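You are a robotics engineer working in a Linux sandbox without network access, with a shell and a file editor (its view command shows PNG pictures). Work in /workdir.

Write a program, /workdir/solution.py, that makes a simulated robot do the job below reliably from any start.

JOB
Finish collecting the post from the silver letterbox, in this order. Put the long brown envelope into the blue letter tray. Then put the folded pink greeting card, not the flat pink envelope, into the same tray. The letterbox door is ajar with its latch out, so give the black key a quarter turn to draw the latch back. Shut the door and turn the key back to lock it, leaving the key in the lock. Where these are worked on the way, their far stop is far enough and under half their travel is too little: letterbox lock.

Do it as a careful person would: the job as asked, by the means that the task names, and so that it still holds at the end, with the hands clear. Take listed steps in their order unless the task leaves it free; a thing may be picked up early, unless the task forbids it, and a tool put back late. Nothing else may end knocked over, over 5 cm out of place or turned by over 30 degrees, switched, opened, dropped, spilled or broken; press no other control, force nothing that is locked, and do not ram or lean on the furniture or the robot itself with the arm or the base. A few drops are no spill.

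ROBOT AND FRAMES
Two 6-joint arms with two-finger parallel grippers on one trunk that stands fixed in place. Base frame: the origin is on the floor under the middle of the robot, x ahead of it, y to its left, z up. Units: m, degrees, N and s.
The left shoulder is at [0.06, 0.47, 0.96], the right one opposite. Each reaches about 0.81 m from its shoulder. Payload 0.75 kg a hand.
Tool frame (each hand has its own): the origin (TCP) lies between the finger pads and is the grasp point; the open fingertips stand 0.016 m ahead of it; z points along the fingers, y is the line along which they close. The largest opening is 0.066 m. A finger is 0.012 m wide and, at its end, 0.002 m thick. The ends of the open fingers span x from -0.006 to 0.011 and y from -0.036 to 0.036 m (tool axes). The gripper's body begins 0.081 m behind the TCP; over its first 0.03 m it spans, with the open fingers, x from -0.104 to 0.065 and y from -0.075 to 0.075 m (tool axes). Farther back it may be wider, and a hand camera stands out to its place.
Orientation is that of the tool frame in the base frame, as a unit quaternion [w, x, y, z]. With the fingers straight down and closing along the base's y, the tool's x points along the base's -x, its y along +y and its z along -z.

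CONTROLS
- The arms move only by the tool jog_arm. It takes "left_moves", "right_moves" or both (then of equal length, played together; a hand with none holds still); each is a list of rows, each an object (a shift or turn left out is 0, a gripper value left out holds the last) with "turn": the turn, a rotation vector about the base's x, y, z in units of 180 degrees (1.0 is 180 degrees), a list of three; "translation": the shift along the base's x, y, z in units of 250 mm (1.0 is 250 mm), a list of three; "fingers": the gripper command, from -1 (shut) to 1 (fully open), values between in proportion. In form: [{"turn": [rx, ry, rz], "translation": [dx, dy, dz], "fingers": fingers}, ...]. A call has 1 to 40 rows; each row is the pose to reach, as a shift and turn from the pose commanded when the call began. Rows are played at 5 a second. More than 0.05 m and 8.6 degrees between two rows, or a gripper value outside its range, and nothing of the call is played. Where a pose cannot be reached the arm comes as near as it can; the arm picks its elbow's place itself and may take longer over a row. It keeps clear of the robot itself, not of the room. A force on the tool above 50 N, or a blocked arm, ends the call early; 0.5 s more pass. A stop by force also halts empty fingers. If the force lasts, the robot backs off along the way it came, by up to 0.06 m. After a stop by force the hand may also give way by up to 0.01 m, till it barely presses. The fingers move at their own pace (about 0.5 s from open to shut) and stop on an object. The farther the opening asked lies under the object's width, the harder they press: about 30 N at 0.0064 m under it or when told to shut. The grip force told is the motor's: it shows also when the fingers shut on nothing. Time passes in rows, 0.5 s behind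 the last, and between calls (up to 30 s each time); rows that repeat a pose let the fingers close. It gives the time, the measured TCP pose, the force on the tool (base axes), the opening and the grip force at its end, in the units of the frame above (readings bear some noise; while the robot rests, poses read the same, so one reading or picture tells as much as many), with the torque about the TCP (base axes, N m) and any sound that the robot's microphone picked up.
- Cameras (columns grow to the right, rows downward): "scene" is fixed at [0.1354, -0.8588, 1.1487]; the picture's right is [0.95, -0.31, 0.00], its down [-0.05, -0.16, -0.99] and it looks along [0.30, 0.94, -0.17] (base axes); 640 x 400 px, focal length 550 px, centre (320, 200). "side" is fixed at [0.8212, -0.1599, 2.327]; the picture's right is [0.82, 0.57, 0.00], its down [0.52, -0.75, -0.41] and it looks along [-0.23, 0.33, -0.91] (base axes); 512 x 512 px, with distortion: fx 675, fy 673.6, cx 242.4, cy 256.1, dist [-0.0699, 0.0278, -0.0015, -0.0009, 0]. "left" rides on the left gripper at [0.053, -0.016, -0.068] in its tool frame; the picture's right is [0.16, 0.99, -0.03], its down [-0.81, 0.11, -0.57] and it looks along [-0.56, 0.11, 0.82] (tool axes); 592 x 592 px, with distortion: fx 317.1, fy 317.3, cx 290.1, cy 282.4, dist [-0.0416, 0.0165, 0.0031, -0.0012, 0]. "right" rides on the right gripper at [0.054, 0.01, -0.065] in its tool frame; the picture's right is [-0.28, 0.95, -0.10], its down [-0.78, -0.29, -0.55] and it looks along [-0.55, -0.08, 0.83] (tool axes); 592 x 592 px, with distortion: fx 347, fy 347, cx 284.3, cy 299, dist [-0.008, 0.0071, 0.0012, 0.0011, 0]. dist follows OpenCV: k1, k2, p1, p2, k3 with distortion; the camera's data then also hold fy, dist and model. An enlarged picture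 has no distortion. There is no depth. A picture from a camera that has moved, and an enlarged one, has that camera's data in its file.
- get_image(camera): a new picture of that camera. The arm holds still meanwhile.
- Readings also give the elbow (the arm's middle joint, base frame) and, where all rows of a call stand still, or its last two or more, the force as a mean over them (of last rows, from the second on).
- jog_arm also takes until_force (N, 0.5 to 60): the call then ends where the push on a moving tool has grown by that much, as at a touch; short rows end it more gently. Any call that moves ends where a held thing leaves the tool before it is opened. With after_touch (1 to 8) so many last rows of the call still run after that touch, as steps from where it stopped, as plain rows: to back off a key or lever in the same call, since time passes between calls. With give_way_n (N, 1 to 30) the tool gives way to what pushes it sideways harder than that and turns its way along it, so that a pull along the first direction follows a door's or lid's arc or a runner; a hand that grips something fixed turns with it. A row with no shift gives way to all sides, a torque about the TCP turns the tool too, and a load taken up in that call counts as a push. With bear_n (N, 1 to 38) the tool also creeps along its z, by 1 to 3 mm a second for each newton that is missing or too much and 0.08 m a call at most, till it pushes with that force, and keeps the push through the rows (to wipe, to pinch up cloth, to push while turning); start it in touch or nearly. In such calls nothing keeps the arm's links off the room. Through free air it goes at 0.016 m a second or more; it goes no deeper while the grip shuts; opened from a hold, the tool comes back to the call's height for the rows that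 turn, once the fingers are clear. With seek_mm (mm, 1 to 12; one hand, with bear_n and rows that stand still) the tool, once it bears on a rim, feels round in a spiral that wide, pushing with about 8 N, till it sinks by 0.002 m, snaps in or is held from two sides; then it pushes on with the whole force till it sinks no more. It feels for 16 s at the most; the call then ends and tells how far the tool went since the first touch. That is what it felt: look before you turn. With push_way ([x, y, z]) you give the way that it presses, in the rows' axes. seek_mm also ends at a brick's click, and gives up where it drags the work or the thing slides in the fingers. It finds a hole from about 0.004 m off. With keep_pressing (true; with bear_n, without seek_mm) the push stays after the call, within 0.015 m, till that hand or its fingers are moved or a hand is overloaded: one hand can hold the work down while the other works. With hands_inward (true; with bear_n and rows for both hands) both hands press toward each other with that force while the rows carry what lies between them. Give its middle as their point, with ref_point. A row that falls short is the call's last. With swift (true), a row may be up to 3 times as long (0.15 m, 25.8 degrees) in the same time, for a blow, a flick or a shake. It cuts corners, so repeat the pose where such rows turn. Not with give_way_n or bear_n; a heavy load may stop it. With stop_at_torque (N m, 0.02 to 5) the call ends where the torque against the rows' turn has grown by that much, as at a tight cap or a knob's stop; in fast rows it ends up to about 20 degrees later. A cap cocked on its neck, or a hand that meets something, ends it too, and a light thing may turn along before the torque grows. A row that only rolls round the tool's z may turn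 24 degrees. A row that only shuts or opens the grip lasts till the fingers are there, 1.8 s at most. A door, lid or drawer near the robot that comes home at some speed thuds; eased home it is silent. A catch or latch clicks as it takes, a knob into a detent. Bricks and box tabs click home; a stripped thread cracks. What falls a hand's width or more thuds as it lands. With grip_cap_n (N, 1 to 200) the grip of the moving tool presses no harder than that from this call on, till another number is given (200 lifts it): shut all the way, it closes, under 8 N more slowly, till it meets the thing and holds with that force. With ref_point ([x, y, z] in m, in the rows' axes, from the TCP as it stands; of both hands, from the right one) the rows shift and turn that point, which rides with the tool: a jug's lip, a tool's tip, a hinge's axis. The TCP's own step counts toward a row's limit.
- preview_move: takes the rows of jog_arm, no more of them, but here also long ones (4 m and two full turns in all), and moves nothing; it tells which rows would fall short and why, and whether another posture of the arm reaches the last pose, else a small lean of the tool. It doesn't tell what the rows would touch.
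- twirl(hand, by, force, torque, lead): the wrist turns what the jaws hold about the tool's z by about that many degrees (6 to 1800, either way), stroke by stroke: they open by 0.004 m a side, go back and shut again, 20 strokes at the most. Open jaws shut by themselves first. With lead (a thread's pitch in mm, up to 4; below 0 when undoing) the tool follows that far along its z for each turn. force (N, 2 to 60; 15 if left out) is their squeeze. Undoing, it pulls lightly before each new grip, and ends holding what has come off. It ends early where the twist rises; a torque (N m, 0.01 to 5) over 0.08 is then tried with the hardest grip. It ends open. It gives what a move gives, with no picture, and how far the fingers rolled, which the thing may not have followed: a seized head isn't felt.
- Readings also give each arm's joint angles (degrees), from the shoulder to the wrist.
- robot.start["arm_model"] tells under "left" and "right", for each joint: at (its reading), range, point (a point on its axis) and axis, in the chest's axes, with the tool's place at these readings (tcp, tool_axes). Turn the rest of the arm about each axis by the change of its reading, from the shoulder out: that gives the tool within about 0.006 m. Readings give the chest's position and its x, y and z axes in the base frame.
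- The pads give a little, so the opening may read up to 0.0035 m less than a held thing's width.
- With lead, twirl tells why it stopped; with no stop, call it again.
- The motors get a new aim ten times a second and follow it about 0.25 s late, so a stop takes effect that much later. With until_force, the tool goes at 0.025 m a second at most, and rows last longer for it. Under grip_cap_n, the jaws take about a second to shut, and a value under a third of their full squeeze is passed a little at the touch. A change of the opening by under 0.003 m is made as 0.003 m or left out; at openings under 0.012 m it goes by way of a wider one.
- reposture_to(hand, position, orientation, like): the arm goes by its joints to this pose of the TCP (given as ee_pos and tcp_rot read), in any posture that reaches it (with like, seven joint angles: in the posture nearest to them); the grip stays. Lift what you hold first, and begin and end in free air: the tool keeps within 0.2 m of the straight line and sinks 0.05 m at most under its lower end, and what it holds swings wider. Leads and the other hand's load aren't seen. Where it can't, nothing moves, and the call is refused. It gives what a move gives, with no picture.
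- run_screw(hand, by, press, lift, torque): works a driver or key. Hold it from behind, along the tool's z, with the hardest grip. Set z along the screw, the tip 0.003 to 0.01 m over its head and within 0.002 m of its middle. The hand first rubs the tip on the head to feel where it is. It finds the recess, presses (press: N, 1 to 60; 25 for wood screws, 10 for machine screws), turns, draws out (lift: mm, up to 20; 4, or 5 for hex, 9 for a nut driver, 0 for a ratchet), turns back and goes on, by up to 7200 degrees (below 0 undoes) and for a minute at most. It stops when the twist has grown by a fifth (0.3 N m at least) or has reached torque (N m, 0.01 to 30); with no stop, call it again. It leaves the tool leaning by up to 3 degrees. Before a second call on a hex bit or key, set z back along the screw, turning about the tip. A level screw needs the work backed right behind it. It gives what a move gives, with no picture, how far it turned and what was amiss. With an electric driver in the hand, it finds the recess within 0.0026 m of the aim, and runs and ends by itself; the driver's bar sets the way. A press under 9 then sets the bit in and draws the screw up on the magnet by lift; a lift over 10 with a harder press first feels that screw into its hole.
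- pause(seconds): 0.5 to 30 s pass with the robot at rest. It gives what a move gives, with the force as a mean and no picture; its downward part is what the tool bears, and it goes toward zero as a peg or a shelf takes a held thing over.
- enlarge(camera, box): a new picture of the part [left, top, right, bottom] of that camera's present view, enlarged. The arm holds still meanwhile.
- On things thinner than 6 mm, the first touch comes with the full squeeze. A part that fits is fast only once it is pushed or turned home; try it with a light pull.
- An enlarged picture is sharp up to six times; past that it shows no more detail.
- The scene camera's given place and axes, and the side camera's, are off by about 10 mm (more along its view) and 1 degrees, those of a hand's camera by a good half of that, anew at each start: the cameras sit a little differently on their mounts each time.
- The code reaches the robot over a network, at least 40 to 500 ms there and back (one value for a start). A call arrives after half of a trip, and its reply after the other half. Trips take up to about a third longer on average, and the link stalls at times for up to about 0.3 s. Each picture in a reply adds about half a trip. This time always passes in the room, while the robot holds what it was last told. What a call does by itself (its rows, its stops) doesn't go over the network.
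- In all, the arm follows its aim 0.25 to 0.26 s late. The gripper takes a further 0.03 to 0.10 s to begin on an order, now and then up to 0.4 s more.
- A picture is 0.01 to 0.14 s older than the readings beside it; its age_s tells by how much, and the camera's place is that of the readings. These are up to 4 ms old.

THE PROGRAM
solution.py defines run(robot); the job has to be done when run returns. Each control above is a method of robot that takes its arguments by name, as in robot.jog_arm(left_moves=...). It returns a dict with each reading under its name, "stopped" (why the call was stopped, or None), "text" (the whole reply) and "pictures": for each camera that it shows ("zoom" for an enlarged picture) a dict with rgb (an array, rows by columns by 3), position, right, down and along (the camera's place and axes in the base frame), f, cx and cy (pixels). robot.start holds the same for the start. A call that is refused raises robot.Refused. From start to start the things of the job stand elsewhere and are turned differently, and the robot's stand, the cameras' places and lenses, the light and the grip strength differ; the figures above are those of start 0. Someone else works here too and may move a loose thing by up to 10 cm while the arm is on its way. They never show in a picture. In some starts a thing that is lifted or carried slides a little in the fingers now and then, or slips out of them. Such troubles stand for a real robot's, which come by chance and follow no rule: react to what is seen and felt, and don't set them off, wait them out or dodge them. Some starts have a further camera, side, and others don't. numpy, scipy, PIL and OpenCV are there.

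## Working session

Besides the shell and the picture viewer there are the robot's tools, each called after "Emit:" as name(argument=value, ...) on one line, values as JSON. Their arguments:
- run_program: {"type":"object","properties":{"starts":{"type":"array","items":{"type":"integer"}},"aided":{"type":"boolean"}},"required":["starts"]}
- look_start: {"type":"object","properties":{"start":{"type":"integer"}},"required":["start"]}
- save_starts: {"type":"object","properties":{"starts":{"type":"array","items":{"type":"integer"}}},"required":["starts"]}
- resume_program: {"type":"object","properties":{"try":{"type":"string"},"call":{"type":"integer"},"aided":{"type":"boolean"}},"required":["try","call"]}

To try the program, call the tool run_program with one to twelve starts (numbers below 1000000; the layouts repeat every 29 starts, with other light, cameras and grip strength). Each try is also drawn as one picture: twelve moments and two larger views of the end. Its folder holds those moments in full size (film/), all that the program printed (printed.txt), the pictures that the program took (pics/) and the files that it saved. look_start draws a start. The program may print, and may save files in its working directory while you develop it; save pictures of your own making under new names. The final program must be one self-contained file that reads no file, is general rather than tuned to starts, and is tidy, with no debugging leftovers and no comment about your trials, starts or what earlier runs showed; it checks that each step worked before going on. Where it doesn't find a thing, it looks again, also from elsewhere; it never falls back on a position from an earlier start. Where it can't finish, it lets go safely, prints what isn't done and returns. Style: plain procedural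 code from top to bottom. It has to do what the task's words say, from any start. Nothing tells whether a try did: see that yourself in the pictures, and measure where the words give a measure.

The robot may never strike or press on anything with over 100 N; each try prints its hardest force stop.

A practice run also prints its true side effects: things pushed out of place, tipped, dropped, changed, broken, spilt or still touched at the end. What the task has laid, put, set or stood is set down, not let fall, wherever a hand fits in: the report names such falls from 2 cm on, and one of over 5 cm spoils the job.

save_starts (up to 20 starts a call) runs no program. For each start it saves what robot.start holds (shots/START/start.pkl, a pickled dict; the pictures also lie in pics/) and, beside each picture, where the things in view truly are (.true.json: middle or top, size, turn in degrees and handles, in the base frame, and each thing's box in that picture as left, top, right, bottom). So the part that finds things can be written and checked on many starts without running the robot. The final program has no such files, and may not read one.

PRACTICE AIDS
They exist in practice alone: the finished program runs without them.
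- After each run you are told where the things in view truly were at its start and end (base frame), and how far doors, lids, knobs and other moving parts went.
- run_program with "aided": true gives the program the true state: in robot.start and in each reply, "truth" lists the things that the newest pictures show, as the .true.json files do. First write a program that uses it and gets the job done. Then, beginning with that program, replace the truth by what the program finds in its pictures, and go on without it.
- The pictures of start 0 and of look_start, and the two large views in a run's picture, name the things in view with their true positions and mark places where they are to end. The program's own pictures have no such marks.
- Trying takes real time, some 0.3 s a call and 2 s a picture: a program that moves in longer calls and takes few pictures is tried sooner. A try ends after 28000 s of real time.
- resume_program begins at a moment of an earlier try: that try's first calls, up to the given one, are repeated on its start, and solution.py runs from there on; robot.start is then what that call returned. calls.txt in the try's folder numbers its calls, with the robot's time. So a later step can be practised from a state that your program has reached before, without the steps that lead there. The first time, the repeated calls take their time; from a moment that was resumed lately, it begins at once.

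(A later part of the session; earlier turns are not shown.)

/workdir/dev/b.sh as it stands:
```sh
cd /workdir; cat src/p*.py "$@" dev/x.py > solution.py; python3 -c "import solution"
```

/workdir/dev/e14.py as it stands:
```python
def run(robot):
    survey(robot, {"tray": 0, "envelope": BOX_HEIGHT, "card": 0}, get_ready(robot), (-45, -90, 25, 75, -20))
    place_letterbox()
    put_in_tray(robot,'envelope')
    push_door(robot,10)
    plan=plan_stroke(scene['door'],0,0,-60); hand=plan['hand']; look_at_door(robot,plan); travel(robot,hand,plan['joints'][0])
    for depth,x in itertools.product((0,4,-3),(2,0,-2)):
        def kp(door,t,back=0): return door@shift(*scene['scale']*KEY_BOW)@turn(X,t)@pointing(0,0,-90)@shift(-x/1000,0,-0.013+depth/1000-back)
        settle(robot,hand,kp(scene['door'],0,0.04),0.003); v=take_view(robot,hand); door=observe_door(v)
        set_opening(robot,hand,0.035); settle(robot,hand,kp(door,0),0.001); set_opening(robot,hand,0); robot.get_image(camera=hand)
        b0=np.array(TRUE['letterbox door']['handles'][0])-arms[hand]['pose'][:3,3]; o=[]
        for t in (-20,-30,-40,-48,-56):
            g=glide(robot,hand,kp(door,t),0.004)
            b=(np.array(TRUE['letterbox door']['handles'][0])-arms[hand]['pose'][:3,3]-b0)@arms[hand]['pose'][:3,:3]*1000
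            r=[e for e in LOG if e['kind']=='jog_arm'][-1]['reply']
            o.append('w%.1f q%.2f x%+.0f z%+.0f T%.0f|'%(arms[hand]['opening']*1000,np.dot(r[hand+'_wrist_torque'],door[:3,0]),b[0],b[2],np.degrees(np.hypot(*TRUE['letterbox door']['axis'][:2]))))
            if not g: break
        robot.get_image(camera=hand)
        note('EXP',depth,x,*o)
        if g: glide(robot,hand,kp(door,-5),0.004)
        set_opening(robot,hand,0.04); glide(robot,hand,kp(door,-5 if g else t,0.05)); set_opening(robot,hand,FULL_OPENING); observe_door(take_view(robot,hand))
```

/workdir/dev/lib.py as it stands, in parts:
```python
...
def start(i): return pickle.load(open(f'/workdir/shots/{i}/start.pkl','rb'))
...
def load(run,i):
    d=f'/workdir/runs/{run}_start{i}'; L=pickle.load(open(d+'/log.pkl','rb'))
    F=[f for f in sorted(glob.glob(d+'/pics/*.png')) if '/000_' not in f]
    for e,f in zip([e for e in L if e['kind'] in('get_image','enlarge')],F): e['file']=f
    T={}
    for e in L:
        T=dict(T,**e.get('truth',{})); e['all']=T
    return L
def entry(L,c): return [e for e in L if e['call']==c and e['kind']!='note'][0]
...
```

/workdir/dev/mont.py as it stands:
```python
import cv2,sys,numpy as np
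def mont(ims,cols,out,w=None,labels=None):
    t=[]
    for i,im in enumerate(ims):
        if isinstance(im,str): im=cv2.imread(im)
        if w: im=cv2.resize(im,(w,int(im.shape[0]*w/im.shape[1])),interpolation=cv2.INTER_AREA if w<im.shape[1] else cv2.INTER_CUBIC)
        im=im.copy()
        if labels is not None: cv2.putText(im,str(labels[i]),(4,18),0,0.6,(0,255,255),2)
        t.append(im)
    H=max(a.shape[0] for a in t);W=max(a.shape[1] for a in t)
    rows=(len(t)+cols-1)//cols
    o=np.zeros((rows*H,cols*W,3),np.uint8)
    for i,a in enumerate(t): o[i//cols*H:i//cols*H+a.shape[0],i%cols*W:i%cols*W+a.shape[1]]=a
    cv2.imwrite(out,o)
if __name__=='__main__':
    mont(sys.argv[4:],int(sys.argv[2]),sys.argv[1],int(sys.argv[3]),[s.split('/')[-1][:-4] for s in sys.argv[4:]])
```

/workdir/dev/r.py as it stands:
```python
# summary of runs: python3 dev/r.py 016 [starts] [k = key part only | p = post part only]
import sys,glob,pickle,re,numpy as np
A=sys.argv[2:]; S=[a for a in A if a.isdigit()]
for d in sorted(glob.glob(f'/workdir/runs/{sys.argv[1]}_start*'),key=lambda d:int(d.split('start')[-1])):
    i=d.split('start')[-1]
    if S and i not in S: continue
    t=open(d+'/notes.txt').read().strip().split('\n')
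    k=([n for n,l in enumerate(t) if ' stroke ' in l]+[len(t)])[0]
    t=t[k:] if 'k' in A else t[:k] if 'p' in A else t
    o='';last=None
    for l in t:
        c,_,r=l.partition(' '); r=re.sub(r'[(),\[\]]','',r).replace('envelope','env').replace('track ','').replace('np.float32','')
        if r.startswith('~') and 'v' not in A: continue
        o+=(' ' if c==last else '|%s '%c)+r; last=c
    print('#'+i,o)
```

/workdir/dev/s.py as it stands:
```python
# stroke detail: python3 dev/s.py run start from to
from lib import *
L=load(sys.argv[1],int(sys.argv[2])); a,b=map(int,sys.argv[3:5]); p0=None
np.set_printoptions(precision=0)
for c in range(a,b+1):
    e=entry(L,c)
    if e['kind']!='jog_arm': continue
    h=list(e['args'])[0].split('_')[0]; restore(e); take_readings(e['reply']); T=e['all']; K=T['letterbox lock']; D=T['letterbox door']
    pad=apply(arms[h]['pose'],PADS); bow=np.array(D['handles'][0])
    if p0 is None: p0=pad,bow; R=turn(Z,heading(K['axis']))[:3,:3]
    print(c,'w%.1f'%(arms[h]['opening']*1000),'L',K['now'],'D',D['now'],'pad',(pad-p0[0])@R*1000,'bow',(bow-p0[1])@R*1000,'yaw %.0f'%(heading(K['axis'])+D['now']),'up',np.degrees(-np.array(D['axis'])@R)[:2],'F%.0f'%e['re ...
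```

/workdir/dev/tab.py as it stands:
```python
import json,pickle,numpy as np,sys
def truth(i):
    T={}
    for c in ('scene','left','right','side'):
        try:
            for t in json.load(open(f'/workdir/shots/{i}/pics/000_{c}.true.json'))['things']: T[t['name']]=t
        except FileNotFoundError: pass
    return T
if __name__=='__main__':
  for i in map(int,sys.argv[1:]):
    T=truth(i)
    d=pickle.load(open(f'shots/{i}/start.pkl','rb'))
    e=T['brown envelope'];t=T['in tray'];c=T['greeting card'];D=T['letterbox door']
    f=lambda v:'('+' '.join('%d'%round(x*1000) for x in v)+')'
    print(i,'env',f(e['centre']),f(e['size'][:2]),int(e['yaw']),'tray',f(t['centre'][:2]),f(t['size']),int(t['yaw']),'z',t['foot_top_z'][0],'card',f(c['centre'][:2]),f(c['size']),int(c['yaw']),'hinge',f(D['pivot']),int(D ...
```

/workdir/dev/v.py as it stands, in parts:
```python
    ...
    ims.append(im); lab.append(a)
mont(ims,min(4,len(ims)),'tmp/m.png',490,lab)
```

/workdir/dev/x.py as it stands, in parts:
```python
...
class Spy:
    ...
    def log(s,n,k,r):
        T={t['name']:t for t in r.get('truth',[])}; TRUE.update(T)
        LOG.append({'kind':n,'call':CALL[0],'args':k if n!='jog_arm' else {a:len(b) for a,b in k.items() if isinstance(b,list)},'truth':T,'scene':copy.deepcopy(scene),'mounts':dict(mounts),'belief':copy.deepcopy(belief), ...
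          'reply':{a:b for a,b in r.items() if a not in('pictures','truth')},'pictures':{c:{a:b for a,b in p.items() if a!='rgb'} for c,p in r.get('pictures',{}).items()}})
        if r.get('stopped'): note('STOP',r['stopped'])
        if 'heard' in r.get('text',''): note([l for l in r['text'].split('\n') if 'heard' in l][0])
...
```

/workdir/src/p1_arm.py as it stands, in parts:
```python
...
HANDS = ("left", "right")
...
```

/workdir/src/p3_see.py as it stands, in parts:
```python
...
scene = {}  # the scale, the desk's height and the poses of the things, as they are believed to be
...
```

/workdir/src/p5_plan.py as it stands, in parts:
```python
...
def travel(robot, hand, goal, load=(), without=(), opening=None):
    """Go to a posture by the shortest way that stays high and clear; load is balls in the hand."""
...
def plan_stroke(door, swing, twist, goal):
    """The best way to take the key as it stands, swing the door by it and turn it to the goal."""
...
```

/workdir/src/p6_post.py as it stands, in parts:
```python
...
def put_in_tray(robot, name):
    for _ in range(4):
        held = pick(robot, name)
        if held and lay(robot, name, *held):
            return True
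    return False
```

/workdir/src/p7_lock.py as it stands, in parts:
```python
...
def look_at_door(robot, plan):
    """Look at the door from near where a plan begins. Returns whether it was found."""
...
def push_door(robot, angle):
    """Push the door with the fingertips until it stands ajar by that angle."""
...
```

Emit:
run_program(starts=[17,22], aided=true)

```text
start 17: the program ran to its end; ended at 679 s after 296 calls; force stops 0; side effects: greeting card is still touched; brown envelope was let fall 2 cm into its place; picture: runs/021_start17/film.png
truly, at the start (base frame, m): brown envelope middle [0.65, 0.167, 1.058], turned -85.0 degrees; in tray middle [0.621, 0.439, 0.784], turned -103.0 degrees; greeting card middle [0.349, -0.098, 0.828], turned -117.0 degrees; letterbox lock middle [0.541, 0.066, 0.9], turned to 0.0 degrees (shut 0.0, open 90.0); letterbox door middle [0.558, 0.135, 0.895], turned to 25.0 degrees (shut 0.0, open 112.0); black key middle [0.528, 0.079, 0.9], turned -20.0 degrees
truly, at the end (base frame, m): brown envelope middle [0.681, 0.466, 0.755], turned -13.0 degrees; in tray middle [0.621, 0.439, 0.784], turned -103.0 degrees; greeting card middle [0.345, -0.126, 0.83], turned -113.0 degrees; letterbox lock middle [0.614, -0.006, 0.9], turned to 0.1 degrees (shut 0.0, open 90.0); letterbox door middle [0.595, 0.061, 0.895], turned to 20.0 degrees (shut 0.0, open 112.0); black key middle [0.596, -0.001, 0.9], turned 8.0 degrees; letterbox middle [0.664, 0.095, 0.904], turned -60.0 degrees; kitchen roll middle [0.715, -0.14, 0.869], turned 179.0 degrees; rubber stamp middle [0.852, -0.144, 0.791], turned -91.0 degrees; ink pad middle [0.61, -0.352, 0.758], turned -82.0 degrees
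truly, parts that move: letterbox lock turns from 0 (shut) to 90 (open) degrees: 0 at the start, 0 to 0.1 on the way, 0.1 at the end; letterbox door turns from 0 (shut) to 112 (open) degrees: 25 at the start, 10.3 to 25 on the way, 20 at the end

start 22: the program ran to its end; ended at 502 s after 324 calls; force stops 0; side effects: none; picture: runs/021_start22/film.png
truly, at the start (base frame, m): brown envelope middle [0.684, -0.396, 1.074], turned -96.0 degrees; in tray middle [0.562, -0.038, 0.799], turned -47.0 degrees; greeting card middle [0.424, -0.786, 0.844], turned -17.0 degrees; letterbox lock middle [0.556, -0.474, 0.916], turned to 0.0 degrees (shut 0.0, open 90.0); letterbox door middle [0.586, -0.41, 0.91], turned to 25.0 degrees (shut 0.0, open 112.0); black key middle [0.546, -0.459, 0.915], turned -31.0 degrees
truly, at the end (base frame, m): brown envelope middle [0.612, -0.03, 0.77], turned 28.0 degrees; in tray middle [0.562, -0.038, 0.799], turned -47.0 degrees; greeting card middle [0.424, -0.786, 0.844], turned -17.0 degrees; letterbox lock middle [0.615, -0.526, 0.916], turned to 0.9 degrees (shut 0.0, open 90.0); letterbox door middle [0.611, -0.455, 0.91], turned to 6.7 degrees (shut 0.0, open 112.0); black key middle [0.598, -0.516, 0.915], turned -4.0 degrees; pen pot middle [0.403, -0.618, 0.814], turned 42.0 degrees; letterbox middle [0.668, -0.452, 0.919], turned -86.0 degrees; ink pad middle [0.633, -0.822, 0.773], turned -141.0 degrees; rubber stamp middle [0.795, -0.767, 0.806], turned -55.0 degrees
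truly, parts that move: letterbox lock turns from 0 (shut) to 90 (open) degrees: 0 at the start, 0 to 1 on the way, 0.9 at the end; letterbox door turns from 0 (shut) to 112 (open) degrees: 25 at the start, 6.6 to 25 on the way, 6.7 at the end
```

```bash
cd /workdir && grep -h EXP runs/021_*/notes.txt
```

```text
57 EXP 0 2 w5.1 q0.31 x+0 z+1 T0| w6.8 q0.52 x+1 z+2 T0| w9.2 q0.60 x+2 z+2 T1| w10.9 q0.65 x+4 z+1 T0| w0.0 q0.03 x+16 z+8 T0|
73 EXP 0 0 w5.4 q0.33 x+1 z+0 T1| w6.8 q0.46 x+1 z+1 T1| w9.5 q0.53 x+4 z+1 T1| w11.2 q0.66 x+4 z+1 T1| w12.9 q0.72 x+7 z+3 T2|
105 EXP 0 -2 w0.0 q0.05 x-1 z-1 T0| w0.0 q-0.02 x-0 z-0 T0| w0.0 q0.04 x+1 z-1 T0| w0.0 q-0.10 x+2 z-0 T0| w0.0 q0.10 x-10 z-2 T0|
136 EXP 4 2 w0.0 q-0.05 x-2 z+2 T0| w0.0 q-0.00 x-9 z-1 T0| w0.0 q0.07 x-5 z+0 T0| w0.0 q0.00 x-18 z-3 T0| w0.0 q0.04 x+12 z+2 T0|
167 EXP 4 0 w0.0 q0.02 x+1 z-2 T0| w0.0 q-0.08 x-1 z-1 T0| w0.0 q-0.00 x-1 z-2 T0| w0.0 q-0.05 x-6 z-3 T0| w0.0 q0.06 x-8 z-4 T0|
198 EXP 4 -2 w0.0 q0.02 x+4 z-2 T0| w0.0 q0.02 x+4 z-2 T0| w0.0 q0.00 x+3 z-0 T0| w0.0 q0.05 x-5 z-2 T0| w0.0 q0.01 x+17 z-1 T0|
229 EXP -3 2 w0.0 q-0.04 x+1 z+3 T0| w0.0 q0.07 x-3 z+1 T0| w0.0 q-0.02 x-0 z+1 T0| w0.0 q-0.12 x+4 z+2 T0| w0.0 q0.00 x-3 z+2 T0|
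260 EXP -3 0 w0.0 q0.05 x+5 z-2 T0| w0.0 q-0.03 x+2 z-4 T0| w0.0 q0.04 x+5 z-2 T0| w0.0 q-0.06 x+6 z-1 T0| w0.0 q0.05 x+6 z-1 T0|
291 EXP -3 -2 w0.0 q0.00 x-2 z-2 T0| w0.0 q-0.02 x-7 z-2 T0| w0.0 q-0.05 x-14 z-3 T0| w0.0 q0.08 x-11 z-4 T0| w0.0 q-0.01 x-8 z-2 T0|
74 EXP 0 2 w4.8 q0.23 x+0 z-0 T0| w6.1 q0.58 x-0 z+0 T0| w8.5 q0.65 x+2 z+0 T0| w10.2 q0.77 x+5 z+0 T0| w0.0 q-0.04 x+28 z+20 T0|
103 EXP 0 0 w5.1 q0.19 x-1 z-0 T1| w5.4 q0.18 x-2 z+0 T2| w0.0 q0.01 x-2 z+10 T0|
133 EXP 0 -2 w0.0 q-0.09 x-3 z-1 T0| w0.0 q-0.04 x-1 z-0 T0| w0.0 q-0.05 x-3 z-2 T0| w0.0 q0.00 x-2 z-0 T0| w0.0 q-0.02 x-2 z+0 T0|
164 EXP 4 2 w0.0 q0.01 x+0 z-0 T0| w0.0 q-0.08 x-1 z+0 T0| w0.0 q0.01 x+1 z+0 T0| w0.0 q-0.06 x-1 z+0 T0| w0.0 q0.02 x-1 z+0 T0|
195 EXP 4 0 w0.0 q-0.06 x+0 z+1 T0| w0.0 q-0.01 x+2 z+1 T0| w0.0 q0.01 x-1 z+1 T0| w0.0 q0.02 x+2 z+1 T0| w0.0 q0.03 x+0 z+1 T0|
226 EXP 4 -2 w0.0 q0.01 x-1 z+0 T0| w0.0 q0.04 x-1 z+1 T0| w0.0 q-0.08 x-0 z+1 T0| w0.0 q0.02 x+1 z+1 T0| w0.0 q0.02 x-1 z+1 T0|
257 EXP -3 2 w0.0 q-0.00 x-1 z+0 T0| w0.0 q-0.03 x-3 z+0 T0| w0.0 q-0.02 x-2 z-1 T0| w0.0 q-0.01 x-2 z-1 T0| w0.0 q0.01 x-3 z-1 T0|
288 EXP -3 0 w0.0 q0.02 x-2 z+0 T0| w0.0 q0.00 x+0 z+0 T0| w0.0 q0.03 x-0 z+0 T0| w0.0 q0.01 x-1 z-0 T0| w0.0 q-0.03 x-3 z+1 T0|
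319 EXP -3 -2 w0.0 q0.00 x-1 z+0 T0| w0.0 q-0.02 x-0 z+0 T0| w0.0 q-0.00 x-1 z-0 T0| w0.0 q0.01 x-2 z+0 T0| w0.0 q-0.03 x-3 z-1 T0|
```

```bash
cd /workdir && python3 dev/r.py 021 22 v | sed 's/EXP[^~]*//g' | cut -c1-2200; python3 dev/j.py 021 22 72 90 | cut -c1-200; cat dev/j.py
```

```text
#22 |5 mount 0.98|10 mount 0.99|26 chi4 chi3 chi2 chi2 chi2 chi1 chi7 chi4 chi7 chi7 chi7 chi2 chi7 chi16 chi4 chi4 chi6 chi6 chi5 chi6 chi2 pick env right 24 2.3|29 env 0.99 0.99 -1 2 2 0 0 0 chi1|31 env 0.99 0.78 -2 2 3 0 0 0 chi1|33 ~2/2 ~2/47|34 ~3/1|35 ~2/1|40 holds 2184 lay 1.8|43 tray 0.87 0.86 -2 -11 -7 1 0 0 chi10|45 tray 0.76 0.31 1 -1 0 0 0 0 chi1|50 push right 0.1 19|52 door 0.97 5 -4 0 0 0 0 chi0|53 ~27/31|54 ~2/1|58 door 0.92 -3 1 -1 0 -1 0 chi0|59 ~55/9|60 ~2/1|61 door 0.87 1 0 -1 1 -1 -1 chi1|62 ~5/41|63 ~2/0|64 ~2/-1|65 ~1/-1|72 STOP stopped in row 3 right hand: the held thing left the tool; the commanded pose is now the measured one ASTRAY   11.   31.  128. -149.   72.   29.   12.   30.  128. -151.   72.   26.|74 ~51/32|79 ~23/-2|80 ~23/-2|81 ~21/-2|82 ~20/-2|83 ~18/-1|84 ~19/-2|85 ~16/-2|87 door 0.87 -1 0 -1 1 -1 -1 chi0|88 ~15/38|89 ~15/-1|90 ~15/-1|91 ~15/-0|92 ~15/-0|93 ~15/-0|94 ~15/-0|95 ~15/-0|101 STOP stopped in row 1 right hand: the held thing left the tool; the commanded pose is now the measured one ASTRAY   -5.   30.  130. -174.   71.   60.   -4.   28.  130. -176.   69.   52.|103 ~6/23|108 ~37/-3|109 ~38/-4|110 ~43/-3|111 ~44/-3|112 ~43/-5|113 ~43/-5|114 ~43/-4|116 door 0.85 -2 -2 0 1 -1 -1 chi1|117 ~49/33|118 ~34/-2|119 ~35/-2|120 ~34/-2|121 ~36/-2|122 ~34/-2|123 ~36/-3|124 ~35/-2|133 ~41/9|139 ~38/-4|140 ~37/-2|141 ~37/-2|142 ~39/-3|143 ~38/-3|144 ~38/-3|145 ~38/-3|147 door 0.86 0 0 -1 1 -1 -1 chi0|148 ~43/37|149 ~31/-1|150 ~31/-2|151 ~31/-3|152 ~32/-2|153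 ~32/-2|154 ~33/-2|155 ~32/-3|164 ~33/8|170 ~39/-3|171 ~40/-4|172 ~39/-4|173 ~39/-3|174 ~39/-2|175 ~40/-2|176 ~40/-3|178 door 0.85 0 0 -1 1 -1 -1 chi1|179 ~45/35|180 ~33/-1|181 ~34/-2|182 ~34/-1|183 ~34/-2|184 ~33/-2|185 ~33/-2|186 ~33/-2|195 ~33/5|201 ~41/-4|202 ~41/-4|203 ~41/-4|204 ~42/-4|205 ~41/-4|206 ~41/-4|207 ~41/-4|209 door 0.85 0 0 -1 1 -1 -1 chi0|210 ~49/35|211 ~33/-2|212 ~34/-1|213 ~36/-3|214 ~34/-3|215 ~34/-3|216 ~35/-3|217 ~35/-3|226 ~39/-1|232 ~37/-3|233 ~37/-3|234 ~38/-3|235 ~37/-3|236 ~38/-3|237 ~38/-3|238 ~38/-3|240 door 0.87 0 0 -1 1 -1 0 chi0|241 ~43/37|242 ~33/-0|243 ~32/-1|244 ~32/-1|245 ~32/-2|246 ~33/-2|247 ~33/-2|248 ~33/-2|257 ~32/6|263 ~37/-4|264 ~40/-5|
72 jog r 4 [  12.   30.  128. -151.   72.   31.] aim [  12.   30.  128. -151.   72.   31.] [ 558. -460.  911.] 0.0
73 rep r None [  12.   30.  128. -150.   72.   31.] aim [  12.   29.  128. -150.   72.   31.] [ 558. -459.  911.] 0.0
75 jog r 3 [  12.   30.  128. -150.   72.   30.] aim [  12.   29.  128. -150.   72.   31.] [ 558. -459.  910.] 0.0401
76 jog r 4 [  17.   28.  137. -146.   78.   28.] aim [  17.   26.  137. -146.   79.   28.] [ 511. -445.  911.] 0.0401
77 jog r 3 [  17.   28.  137. -146.   78.   28.] aim [  17.   27.  136. -146.   78.   28.] [ 510. -445.  911.] 0.066
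79 jog r 11 [  -5.   26.  138. -174.   74.   91.] aim [  -5.   26.  137. -174.   74.   92.] [ 522. -526.  914.] 0.066
80 jog r 2 [  -5.   26.  138. -174.   74.   91.] aim [  -4.   24.  138. -174.   73.   92.] [ 522. -526.  912.] 0.066
81 jog r 2 [  -4.   26.  138. -175.   74.   92.] aim [  -4.   24.  138. -175.   74.   92.] [ 522. -524.  913.] 0.066
82 jog r 2 [  -4.   26.  138. -174.   74.   91.] aim [  -4.   25.  138. -175.   74.   92.] [ 522. -523.  915.] 0.066
83 jog r 2 [  -4.   26.  138. -175.   74.   91.] aim [  -5.   25.  139. -175.   74.   92.] [ 523. -522.  914.] 0.066
84 jog r 2 [  -4.   26.  138. -175.   74.   91.] aim [  -4.   25.  139. -175.   74.   92.] [ 523. -522.  914.] 0.066
85 jog r 2 [  -4.   26.  138. -176.   74.   92.] aim [  -4.   25.  139. -176.   74.   92.] [ 523. -520.  914.] 0.066
86 jog r 2 [  -4.   26.  138. -175.   74.   92.] aim [  -5.   25.  139. -176.   74.   91.] [ 522. -520.  914.] 0.066
88 jog r 3 [  -4.   26.  138. -175.   74.   91.] aim [  -4.   25.  138. -177.   74.   92.] [ 523. -516.  913.] 0.035
89 jog r 3 [  -4.   29.  130. -175.   69.   91.] aim [  -4.   29.  129. -176.   70.   92.] [ 562. -522.  911.] 0.035
90 jog r 1 [  -4.   29.  130. -176.   70.   92.] aim [  -4.   28.  130. -176.   70.   92.] [ 562. -522.  911.] 0.035
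# joints per call: python3 dev/j.py run start from to [thing]
from lib import *
np.set_printoptions(precision=0)
L=load(*sys.argv[1:3]); C=[e for e in L if e['kind']!='note']
for e,nx in zip(C,C[1:]+C[-1:]):
    if int(sys.argv[3])<=e['call']<=int(sys.argv[4]) and e['kind'] in('jog_arm','reposture_to'):
        h=e['args'].get('hand') or list(e['args'])[0].split('_')[0]; take_readings(e['reply']); a=arms[h]
        t=[{k:e['all'][n][k] for k in ('centre','yaw','tilt','now') if k in e['all'][n]} for n in e['all'] for w in sys.argv[5:] if n.endswith(w)]
        print(e['call'],e['kind'][:3],h[0],e['args'].get(h+'_moves'),a['joints'],'aim',nx['arms'][h].get('aim'),a['pose'][:3,3]*1000,a['opening'],*[list(x.values()) for x in t])
```

```bash
cd /workdir && python3 - <<'E'
p=open('dev/e14.py').read()
p=p.replace("    put_in_tray(robot,'envelope')\n    push_door(robot,10)\n    plan=plan_stroke(scene['door'],0,0,-60); hand=plan['hand']; look_at_door(robot,plan); travel(robot,hand,plan['joints'][0])\n","    put_in_tray(robot,'envelope'); put_in_tray(robot,'card')\n    push_door(robot,10)\n")
p=p.replace("for depth,x in itertools.product((0,4,-3),(2,0,-2)):\n","for x,depth in itertools.product((-2,-4,0),(0,4)):\n        plan=plan_stroke(scene['door'],0,60,-30); hand=plan['hand']; look_at_door(robot,plan); travel(robot,hand,plan['joints'][0])\n")
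open('dev/e14.py','w').write(p)
E
sh dev/b.sh dev/e14.py
```

```text
(no output)
```

Emit:
run_program(starts=[17,22,23], aided=true)

```text
start 17: the program ran to its end; ended at 400 s after 200 calls; force stops 0; side effects: key was pushed out of place; key was dropped, not set down; picture: runs/022_start17/film.png
truly, at the start (base frame, m): brown envelope middle [0.65, 0.167, 1.058], turned -85.0 degrees; in tray middle [0.621, 0.439, 0.784], turned -103.0 degrees; greeting card middle [0.349, -0.098, 0.828], turned -117.0 degrees; letterbox lock middle [0.541, 0.066, 0.9], turned to 0.0 degrees (shut 0.0, open 90.0); letterbox door middle [0.558, 0.135, 0.895], turned to 25.0 degrees (shut 0.0, open 112.0); black key middle [0.528, 0.079, 0.9], turned -20.0 degrees
truly, at the end (base frame, m): brown envelope middle [0.682, 0.468, 0.755], turned -11.0 degrees; in tray middle [0.622, 0.441, 0.784], turned -102.0 degrees; greeting card middle [0.601, 0.407, 0.785], turned 3.0 degrees; letterbox lock middle [0.583, 0.11, 0.9], turned to 0.0 degrees (shut 0.0, open 90.0); letterbox door middle [0.586, 0.18, 0.895], turned to 6.5 degrees (shut 0.0, open 112.0); letterbox middle [0.643, 0.177, 0.904], turned -92.0 degrees; kitchen roll middle [0.715, -0.14, 0.869], turned 179.0 degrees
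truly, parts that move: letterbox lock turns from 0 (shut) to 90 (open) degrees: 0 at the start, 0 to 0.1 on the way, 0 at the end; letterbox door turns from 0 (shut) to 112 (open) degrees: 25 at the start, 6.2 to 25 on the way, 6.5 at the end

start 22: the program ran to its end; ended at 400 s after 213 calls; force stops 0; side effects: none; picture: runs/022_start22/film.png
truly, at the start (base frame, m): brown envelope middle [0.684, -0.396, 1.074], turned -96.0 degrees; in tray middle [0.562, -0.038, 0.799], turned -47.0 degrees; greeting card middle [0.424, -0.786, 0.844], turned -17.0 degrees; letterbox lock middle [0.556, -0.474, 0.916], turned to 0.0 degrees (shut 0.0, open 90.0); letterbox door middle [0.586, -0.41, 0.91], turned to 25.0 degrees (shut 0.0, open 112.0); black key middle [0.546, -0.459, 0.915], turned -31.0 degrees
truly, at the end (base frame, m): brown envelope middle [0.611, -0.03, 0.77], turned 28.0 degrees; in tray middle [0.562, -0.038, 0.799], turned -47.0 degrees; greeting card middle [0.55, -0.014, 0.799], turned -12.0 degrees; letterbox lock middle [0.669, -0.417, 0.916], turned to 0.0 degrees (shut 0.0, open 90.0); letterbox door middle [0.653, -0.348, 0.91], turned to 6.2 degrees (shut 0.0, open 112.0); black key middle [0.651, -0.41, 0.915], turned 5.0 degrees; letterbox middle [0.709, -0.335, 0.919], turned -77.0 degrees; pen pot middle [0.403, -0.618, 0.814], turned 42.0 degrees; kitchen roll middle [0.818, -0.213, 0.89], turned -86.0 degrees; ink pad middle [0.633, -0.822, 0.773], turned -141.0 degrees; rubber stamp middle [0.795, -0.767, 0.806], turned -55.0 degrees
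truly, parts that move: letterbox lock turns from 0 (shut) to 90 (open) degrees: 0 at the start, 0 to 1 on the way, 0 at the end; letterbox door turns from 0 (shut) to 112 (open) degrees: 25 at the start, 6.2 to 25 on the way, 6.2 at the end; top drawer slides from 0 (shut) to 401 (open) mm: 0 at the start, 0 to 0 on the way, 0 at the end

start 23: the program ran to its end; ended at 410 s after 195 calls; force stops 0; side effects: none; picture: runs/022_start23/film.png
truly, at the start (base frame, m): brown envelope middle [0.667, 0.157, 1.08], turned -89.0 degrees; in tray middle [0.421, 0.373, 0.801], turned 6.0 degrees; greeting card middle [0.302, -0.19, 0.846], turned 77.0 degrees; letterbox lock middle [0.548, 0.061, 0.919], turned to 0.0 degrees (shut 0.0, open 90.0); letterbox door middle [0.57, 0.13, 0.914], turned to 25.0 degrees (shut 0.0, open 112.0); black key middle [0.536, 0.076, 0.919], turned -24.0 degrees
truly, at the end (base frame, m): brown envelope middle [0.421, 0.336, 0.771], turned -95.0 degrees; in tray middle [0.421, 0.373, 0.801], turned 6.0 degrees; greeting card middle [0.45, 0.332, 0.801], turned 67.0 degrees; letterbox lock middle [0.584, 0.075, 0.919], turned to 0.0 degrees (shut 0.0, open 90.0); letterbox door middle [0.592, 0.146, 0.914], turned to 6.4 degrees (shut 0.0, open 112.0); black key middle [0.558, 0.093, 0.917], turned -25.0 degrees; letterbox middle [0.65, 0.14, 0.923], turned -96.0 degrees; kitchen roll middle [0.828, 0.134, 0.898], turned 7.0 degrees; rubber stamp middle [0.736, -0.206, 0.808], turned -37.0 degrees
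truly, parts that move: letterbox lock turns from 0 (shut) to 90 (open) degrees: 0 at the start, 0 to 0.1 on the way, 0 at the end; letterbox door turns from 0 (shut) to 112 (open) degrees: 25 at the start, 6.2 to 25 on the way, 6.4 at the end
```

```bash
cd /workdir && grep -h EXP runs/022_*/notes.txt
```

```text
88 EXP 0 -2 w5.4 q0.34 x+1 z+0 T0| w6.8 q0.50 x+0 z+0 T1| w8.2 q0.36 x-4 z+1 T0| w7.8 q0.32 x-9 z-0 T0| w0.0 q-0.08 x-11 z+2 T0|
112 EXP 4 -2 w5.4 q0.33 x+0 z-0 T0| w6.8 q0.48 x-1 z+0 T1| w9.2 q0.60 x+0 z-0 T0| w10.5 q0.45 x-3 z-0 T0| w0.0 q0.02 x-16 z-1 T0|
133 EXP 0 -4 w5.1 q0.27 x-0 z+0 T0| w6.5 q0.26 x-2 z+1 T0| w7.8 q0.47 x-4 z+1 T0| w8.8 q0.30 x-6 z+1 T0| w0.0 q0.06 x-14 z+1 T0|
154 EXP 4 -4 w5.1 q0.23 x-0 z+1 T0| w6.5 q0.32 x-1 z+1 T0| w7.8 q0.47 x-2 z+1 T0| w9.2 q0.50 x-4 z+1 T0| w10.5 q0.37 x-5 z+1 T0|
174 EXP 0 0 w4.8 q0.22 x+0 z-0 T0| w6.5 q0.43 x-1 z-0 T0| w7.8 q0.44 x-1 z-0 T0| w8.8 q0.38 x-1 z-0 T0| w9.9 q0.30 x-1 z-0 T0|
196 EXP 4 0 w3.1 q0.13 x-0 z+0 T0| w3.1 q0.17 x-0 z+0 T0| w3.4 q0.21 x-0 z+0 T0| w3.4 q0.03 x-0 z+1 T0| w0.0 q-0.04 x-2 z-1 T0|
96 EXP 0 -2 w5.1 q0.34 x-0 z-0 T0| w6.1 q0.60 x-1 z-0 T0| w7.8 q0.40 x-6 z-0 T0| w0.0 q0.01 x-11 z+7 T0|
118 EXP 4 -2 w5.1 q0.31 x-1 z-0 T0| w6.5 q0.35 x-2 z-0 T0| w7.8 q0.47 x-5 z-1 T0| w8.2 q0.47 x-8 z-1 T1| w0.0 q-0.02 x-11 z+9 T0|
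141 EXP 0 -4 w5.1 q0.26 x-1 z-0 T0| w6.1 q0.38 x-3 z-0 T0| w7.1 q0.38 x-5 z-0 T0| w0.0 q-0.01 x-12 z+12 T0|
162 EXP 4 -4 w5.1 q0.32 x-1 z-0 T0| w6.1 q0.30 x-2 z-0 T0| w7.1 q0.40 x-4 z-1 T0| w7.1 q0.41 x-8 z-0 T1| w0.0 q-0.05 x-10 z+8 T0|
182 EXP 0 0 w5.1 q0.26 x-0 z-0 T0| w6.5 q0.54 x-1 z-1 T0| w7.8 q0.43 x-5 z-1 T0| w0.0 q0.15 x-14 z+0 T3| w0.0 q0.01 x-8 z+11 T0|
208 EXP 4 0 w5.1 q0.29 x-0 z-0 T0| w6.5 q0.60 x-0 z-0 T0| w8.5 q0.66 x-0 z-1 T0| w10.5 q0.77 x+0 z-0 T0| w12.6 q0.93 x+2 z+0 T0|
78 EXP 0 -2 w5.7 q0.35 x+0 z+0 T0| w7.5 q0.45 x-1 z+0 T0| w9.1 q0.38 x-2 z+1 T0| w10.1 q0.37 x-4 z+1 T1| w10.7 q0.31 x-5 z+1 T1|
100 EXP 4 -2 w5.9 q0.33 x-0 z-0 T0| w7.4 q0.31 x-1 z+0 T0| w8.8 q0.35 x-3 z+1 T0| w9.7 q0.34 x-5 z+1 T0| w10.7 q0.39 x-6 z+0 T0|
122 EXP 0 -4 w5.7 q0.23 x-1 z-0 T0| w7.2 q0.30 x-2 z+0 T0| w8.5 q0.32 x-4 z+0 T0| w9.4 q0.31 x-5 z-0 T0| w9.9 q0.40 x-7 z-1 T0|
149 EXP 4 -4 w5.7 q0.32 x-1 z+1 T0| w7.0 q0.26 x-3 z+1 T0| w8.5 q0.26 x-5 z+1 T0| w9.4 q0.37 x-5 z+2 T0| w10.0 q0.35 x-7 z+1 T0|
170 EXP 0 0 w5.6 q0.30 x-1 z+0 T0| w7.0 q0.32 x-1 z+1 T0| w8.8 q0.56 x-2 z+1 T0| w10.7 q0.59 x-2 z+1 T0| w12.2 q0.53 x-3 z+1 T0|
190 EXP 4 0 w5.5 q0.18 x-0 z+1 T0| w6.9 q0.39 x-0 z+1 T0| w8.5 q0.49 x-1 z+1 T0| w10.3 q0.61 x-2 z+1 T0| w12.0 q0.57 x-3 z+2 T0|
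```

```bash
cd /workdir
python3 - <<'E'
import sys; sys.path.insert(0,'dev')
from lib import *
ims=[]
for st,cs in ((1,(80,103,124)),(17,(59,91,94)),(2,(68,89,109)),(4,(141,164,190))):
    L=load('019',st)
    for c in cs:
        e=entry(L,c); im=cv2.imread(e['file']); cv2.putText(im,'%d:%d D%s'%(st,c,e['all']['letterbox door']['now']),(5,25),0,0.8,(0,255,255),2); ims.append(cv2.resize(im,(420,420)))
cv2.imwrite('tmp/m.png',np.hstack([np.vstack(ims[i*3:i*3+3]) for i in range(4)]))
E
```

```text
(no output)
```

View /workdir/tmp/m.png

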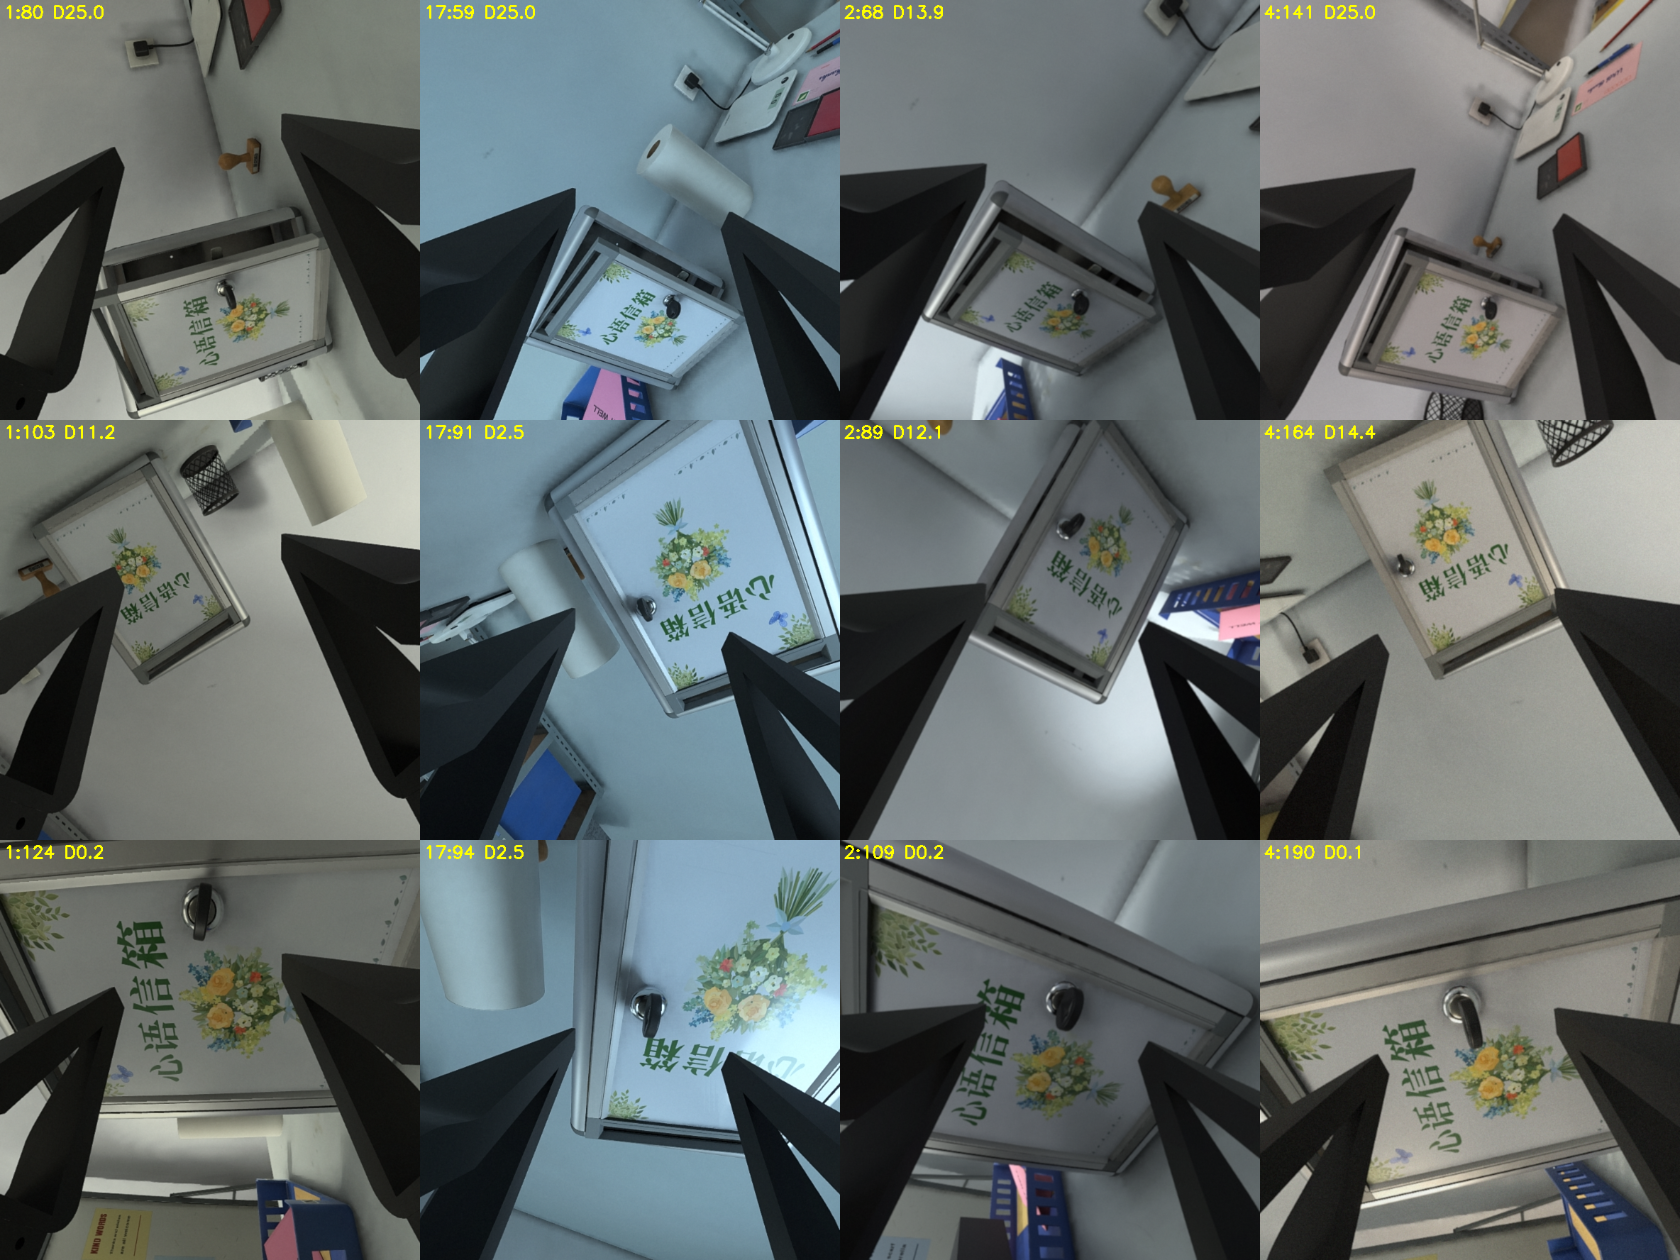

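```bash
cd /workdir && python3 - <<'E'
import sys; sys.path.insert(0,'dev')
from lib import *
for st,c in ((0,25),(4,192)):
    L=load('019',st); e=entry(L,c); print(e['args'],e['reply']['text'][:520]); print('from',[ (h,e['arms'][h]['joints']) for h in HANDS])
import collections,re
C=collections.Counter()
for d in glob.glob('runs/0[12][0-9]_start*/log.pkl'):
    if int(d[5:8])<17: continue
    for e in pickle.load(open(d,'rb')):
        if e['kind']=='note' and 'REFUSED' in e['text']: C[e['text'][:200]]+=1
        if e['kind']=='jog_arm': C[re.sub(r'[-\d.]+','#',e['reply']['text'].split('\nt:')[0])[:260]]+=1
for k,v in C.most_common(12): print(v,repr(k))
E
```

```text
{'left_moves': 40} t: 49.2
left_ee_pos: [0.3234, 0.535, 1.3646]
left_tcp_rot: [0.377, 0.431, 0.37, 0.731]
left_contact_force: [3.3, 2.4, -4.9]
left_wrist_torque: [0.21, -0.21, -0.26]
left_grip_width: 0.0
left_grip_force: 29.8
left_joint angles: [-14.7, -51.6, 0.0, 122.0, -45.7, -1.6, -65.9]
left_elbow: [-0.1321, 0.4199, 1.193]
left hand out of reach, approached as far as the arm can: row 26 (row 26: the arm can't take that pose from this posture; short by 0.007 m and 2.0 degrees)
right_ee_pos: [0.313, -0.4706, 1.24]
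right_tcp_rot: [0
from [('left', array([ 22.6,  -5.5, 140.4,  63.9, -60.7,  50.5])), ('right', array([  0.1, -14.5,  69.9,  -1. , 116.7,  -2.6]))]
{'right_moves': 19} t: 380.2
left_ee_pos: [0.3058, 0.4698, 1.243]
left_tcp_rot: [0.066, -0.021, 0.998, -0.012]
left_contact_force: [-3.9, 1.1, -2.1]
left_wrist_torque: [-0.09, 0.19, -0.07]
left_grip_width: 0.0661
left_grip_force: 0.1
left_joint angles: [-1.1, -15.6, 0.0, 69.7, 1.5, 118.4, 2.2]
left_elbow: [0.0362, 0.4698, 1.2651]
right_ee_pos: [0.149, -0.4711, 1.2861]
right_tcp_rot: [0.255, 0.009, 0.967, 0.004]
right_contact_force: [-2.2, 0.3, -15.6]
right_wrist_torque: [0.09, -0.39, 0.15]
right_grip_width: 0.0658
right_grip_force: 0.
from [('left', array([ -0.4, -15.1,  69.1,   0.6, 117.6,  -0.5])), ('right', array([ 16.1, -54.1,  92.1, -35.4,  99.7,  13.6]))]
1942 't: #\nleft_ee_pos: [#, #, #]\nleft_tcp_rot: [#, #, #, #]\nleft_contact_force: [#, #, #]\nleft_wrist_torque: [#, #, #]\nleft_grip_width: #\nleft_grip_force: #\nleft_joint angles: [#, #, #, #, #, #, #]\nleft_elbow: [#, #, #]\nright_ee_pos: [#, #, #]\nright_tcp_rot: [#, #,'
305 't: #\nleft_ee_pos: [#, #, #]\nleft_tcp_rot: [#, #, #, #]\nleft_contact_force: [#, #, #]\nleft_mean force: [#, #, #]\nleft_wrist_torque: [#, #, #]\nleft_grip_width: #\nleft_grip_force: #\nleft_joint angles: [#, #, #, #, #, #, #]\nleft_elbow: [#, #, #]\nright_ee_pos: [#, '
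4 'REFUSED reposture_to it found no way there; nothing moved'
1 't: #\nleft_ee_pos: [#, #, #]\nleft_tcp_rot: [#, #, #, #]\nleft_contact_force: [#, #, #]\nleft_wrist_torque: [#, #, #]\nleft_grip_width: #\nleft_grip_force: #\nleft_joint angles: [#, #, #, #, #, #, #]\nleft_elbow: [#, #, #]\nleft hand out of reach, approached as far as '
```

```bash
cd /workdir && python3 - <<'E'
import sys; sys.path.insert(0,'dev')
from lib import *
import re
for d in sorted(glob.glob('runs/0[12][0-9]_start*/log.pkl')):
    if int(d[5:8])<18: continue
    L=[e for e in pickle.load(open(d,'rb')) if e['kind']=='jog_arm']; flips=0
    for e in L:
        h=list(e['args'])[0].split('_')[0]
        if 'joints' in e['arms'][h]: flips+=e['arms'][h]['joints'][4]*e['reply'][h+'_joint angles'][5]<0
        for l in e['reply']['text'].split('\n'):
            if 'out of reach' in l and '021' not in d: print(d[5:17],e['call'],l[50:260])
    print(flips,end=' ')
print()
print([j['range'] for j in start(0)['arm_model']['right']['joints']])
E
sed -n 25p runs/019_start0/calls.txt | cut -c1-300
```

```text
4 4 0 2 2 019_start0/l 25 rm can: row 26 (row 26: the arm can't take that pose from this posture; short by 0.007 m and 2.0 degrees)
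8 6 4 2 4 019_start4/l 192 arm can: row 14 (row 14: the arm can't take that pose from this posture; short by 0.007 m and 1.0 degrees)
4 1 1 1 2 2 3 5 1 
25 49.2 s jog_armTraceback (most recent call last):
  File "<stdin>", line 14, in <module>
KeyError: 'joints'
```

```bash
cd /workdir && python3 dev/j.py 019 4 40 62 card | cut -c1-40,82-200; python3 - <<'E'
import sys; sys.path.insert(0,'dev')
from lib import *
L=load('019',4); F=[e['file'] for e in L if 'file' in e and 37<=e['call']<=63]
import subprocess; subprocess.run(['python3','dev/mont.py','tmp/m.png','4','380']+F)
print([ (e['call'],e['truth']['greeting card']['size'],e['truth']['greeting card']['centre']) for e in L if 'greeting card' in e.get('truth',{}) and 36<e['call']<64 and e['kind']=='get_image'])
E
```

```text
40 jog r 6 [ 34.  35.  69.   1.  74. 141489. -184.  899.] 0.042 [[0.47, -0.213, 0.772], 74.0, 1]
42 jog r 4 [ 34.  39.  74.   1.  67. 141489. -183.  845.] 0.042 [[0.47, -0.213, 0.772], 74.0, 1]
44 jog r 3 [ 34.  39.  74.   0.  66. 141489. -183.  845.] 0.0007 [[0.47, -0.213, 0.771], 74.0, 0]
46 jog r 7 [ 33.  33.  64.   0.  81. 141492. -185.  943.] 0.0007 [[0.472, -0.214, 0.869], 74.0, 0]
48 jog r 40 [61.  5. 51.  1. 81. 96.] ai1281.] 0.0007 [[0.327, -0.04, 1.203], 145.0, 34]
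49 jog r 19 [68. 31. 67.  0. 80. 84.] ai1.] 0.0007 [[0.276, -0.023, 0.862], 165.0, 4]
50 jog r 6 [68. 35. 75.  1. 68. 84.] aim.] 0.0007 [[0.274, -0.025, 0.785], 165.0, 3]
51 jog r 2 [68. 37. 76.  1. 65. 84.] aim.] 0.0007 [[0.276, -0.021, 0.773], 163.0, 8]
52 jog r 1 [68. 37. 76.  0. 65. 84.] aim.] 0.0007 [[0.276, -0.021, 0.773], 163.0, 7]
53 jog r 1 [68. 37. 76.  0. 65. 84.] aim.] 0.0007 [[0.275, -0.021, 0.773], 163.0, 6]
54 jog r 1 [68. 37. 76.  1. 66. 84.] aim.] 0.0007 [[0.275, -0.02, 0.773], 163.0, 4]
55 jog r 1 [68. 37. 76.  1. 65. 84.] aim.] 0.0007 [[0.274, -0.02, 0.773], 163.0, 4]
56 jog r 1 [68. 37. 76.  1. 65. 84.] aim.] 0.0021 [[0.274, -0.022, 0.775], 163.0, 6]
57 jog r 1 [68. 38. 76. -1. 66. 84.] aim.] 0.0007 [[0.285, -0.016, 0.765], 170.0, 47]
58 jog r 1 [68. 38. 76.  0. 65. 84.] aim.] 0.0007 [[0.286, -0.012, 0.765], 162.0, 43]
59 jog r 3 [68. 38. 76. -0. 65. 84.] aim.] 0.0297 [[0.295, -0.009, 0.775], 165.0, 10]
60 jog r 11 [68. 31. 61.  0. 88. 84.] ai5.] 0.0297 [[0.305, -0.089, 0.727], -159.0, 90]
61 jog r 20 [ -1. -15.  71.   0. 116.    315. -471. 1237.] 0.0297 [[0.305, -0.089, 0.727], -159.0, 90]
62 jog l 27 [-64.  31.  59.  -6.  90. 12262.   5. 991.] 0.0661 [[0.305, -0.089, 0.727], -159.0, 90]
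[(37, [0.102, 0.054, 0.144], [0.47, -0.213, 0.772]), (39, [0.102, 0.054, 0.144], [0.47, -0.213, 0.772]), (41, [0.102, 0.054, 0.144], [0.47, -0.213, 0.772]), (43, [0.102, 0.054, 0.144], [0.47, -0.213, 0.772]), (45, [0.102, 0.054, 0.144], [0.47, -0.213, 0.771]), (47, [0.102, 0.054, 0.144], [0.472, -0.214, 0.87]), (63, [0.102, 0.054, 0.144], [0.305, -0.089, 0.727])]
```

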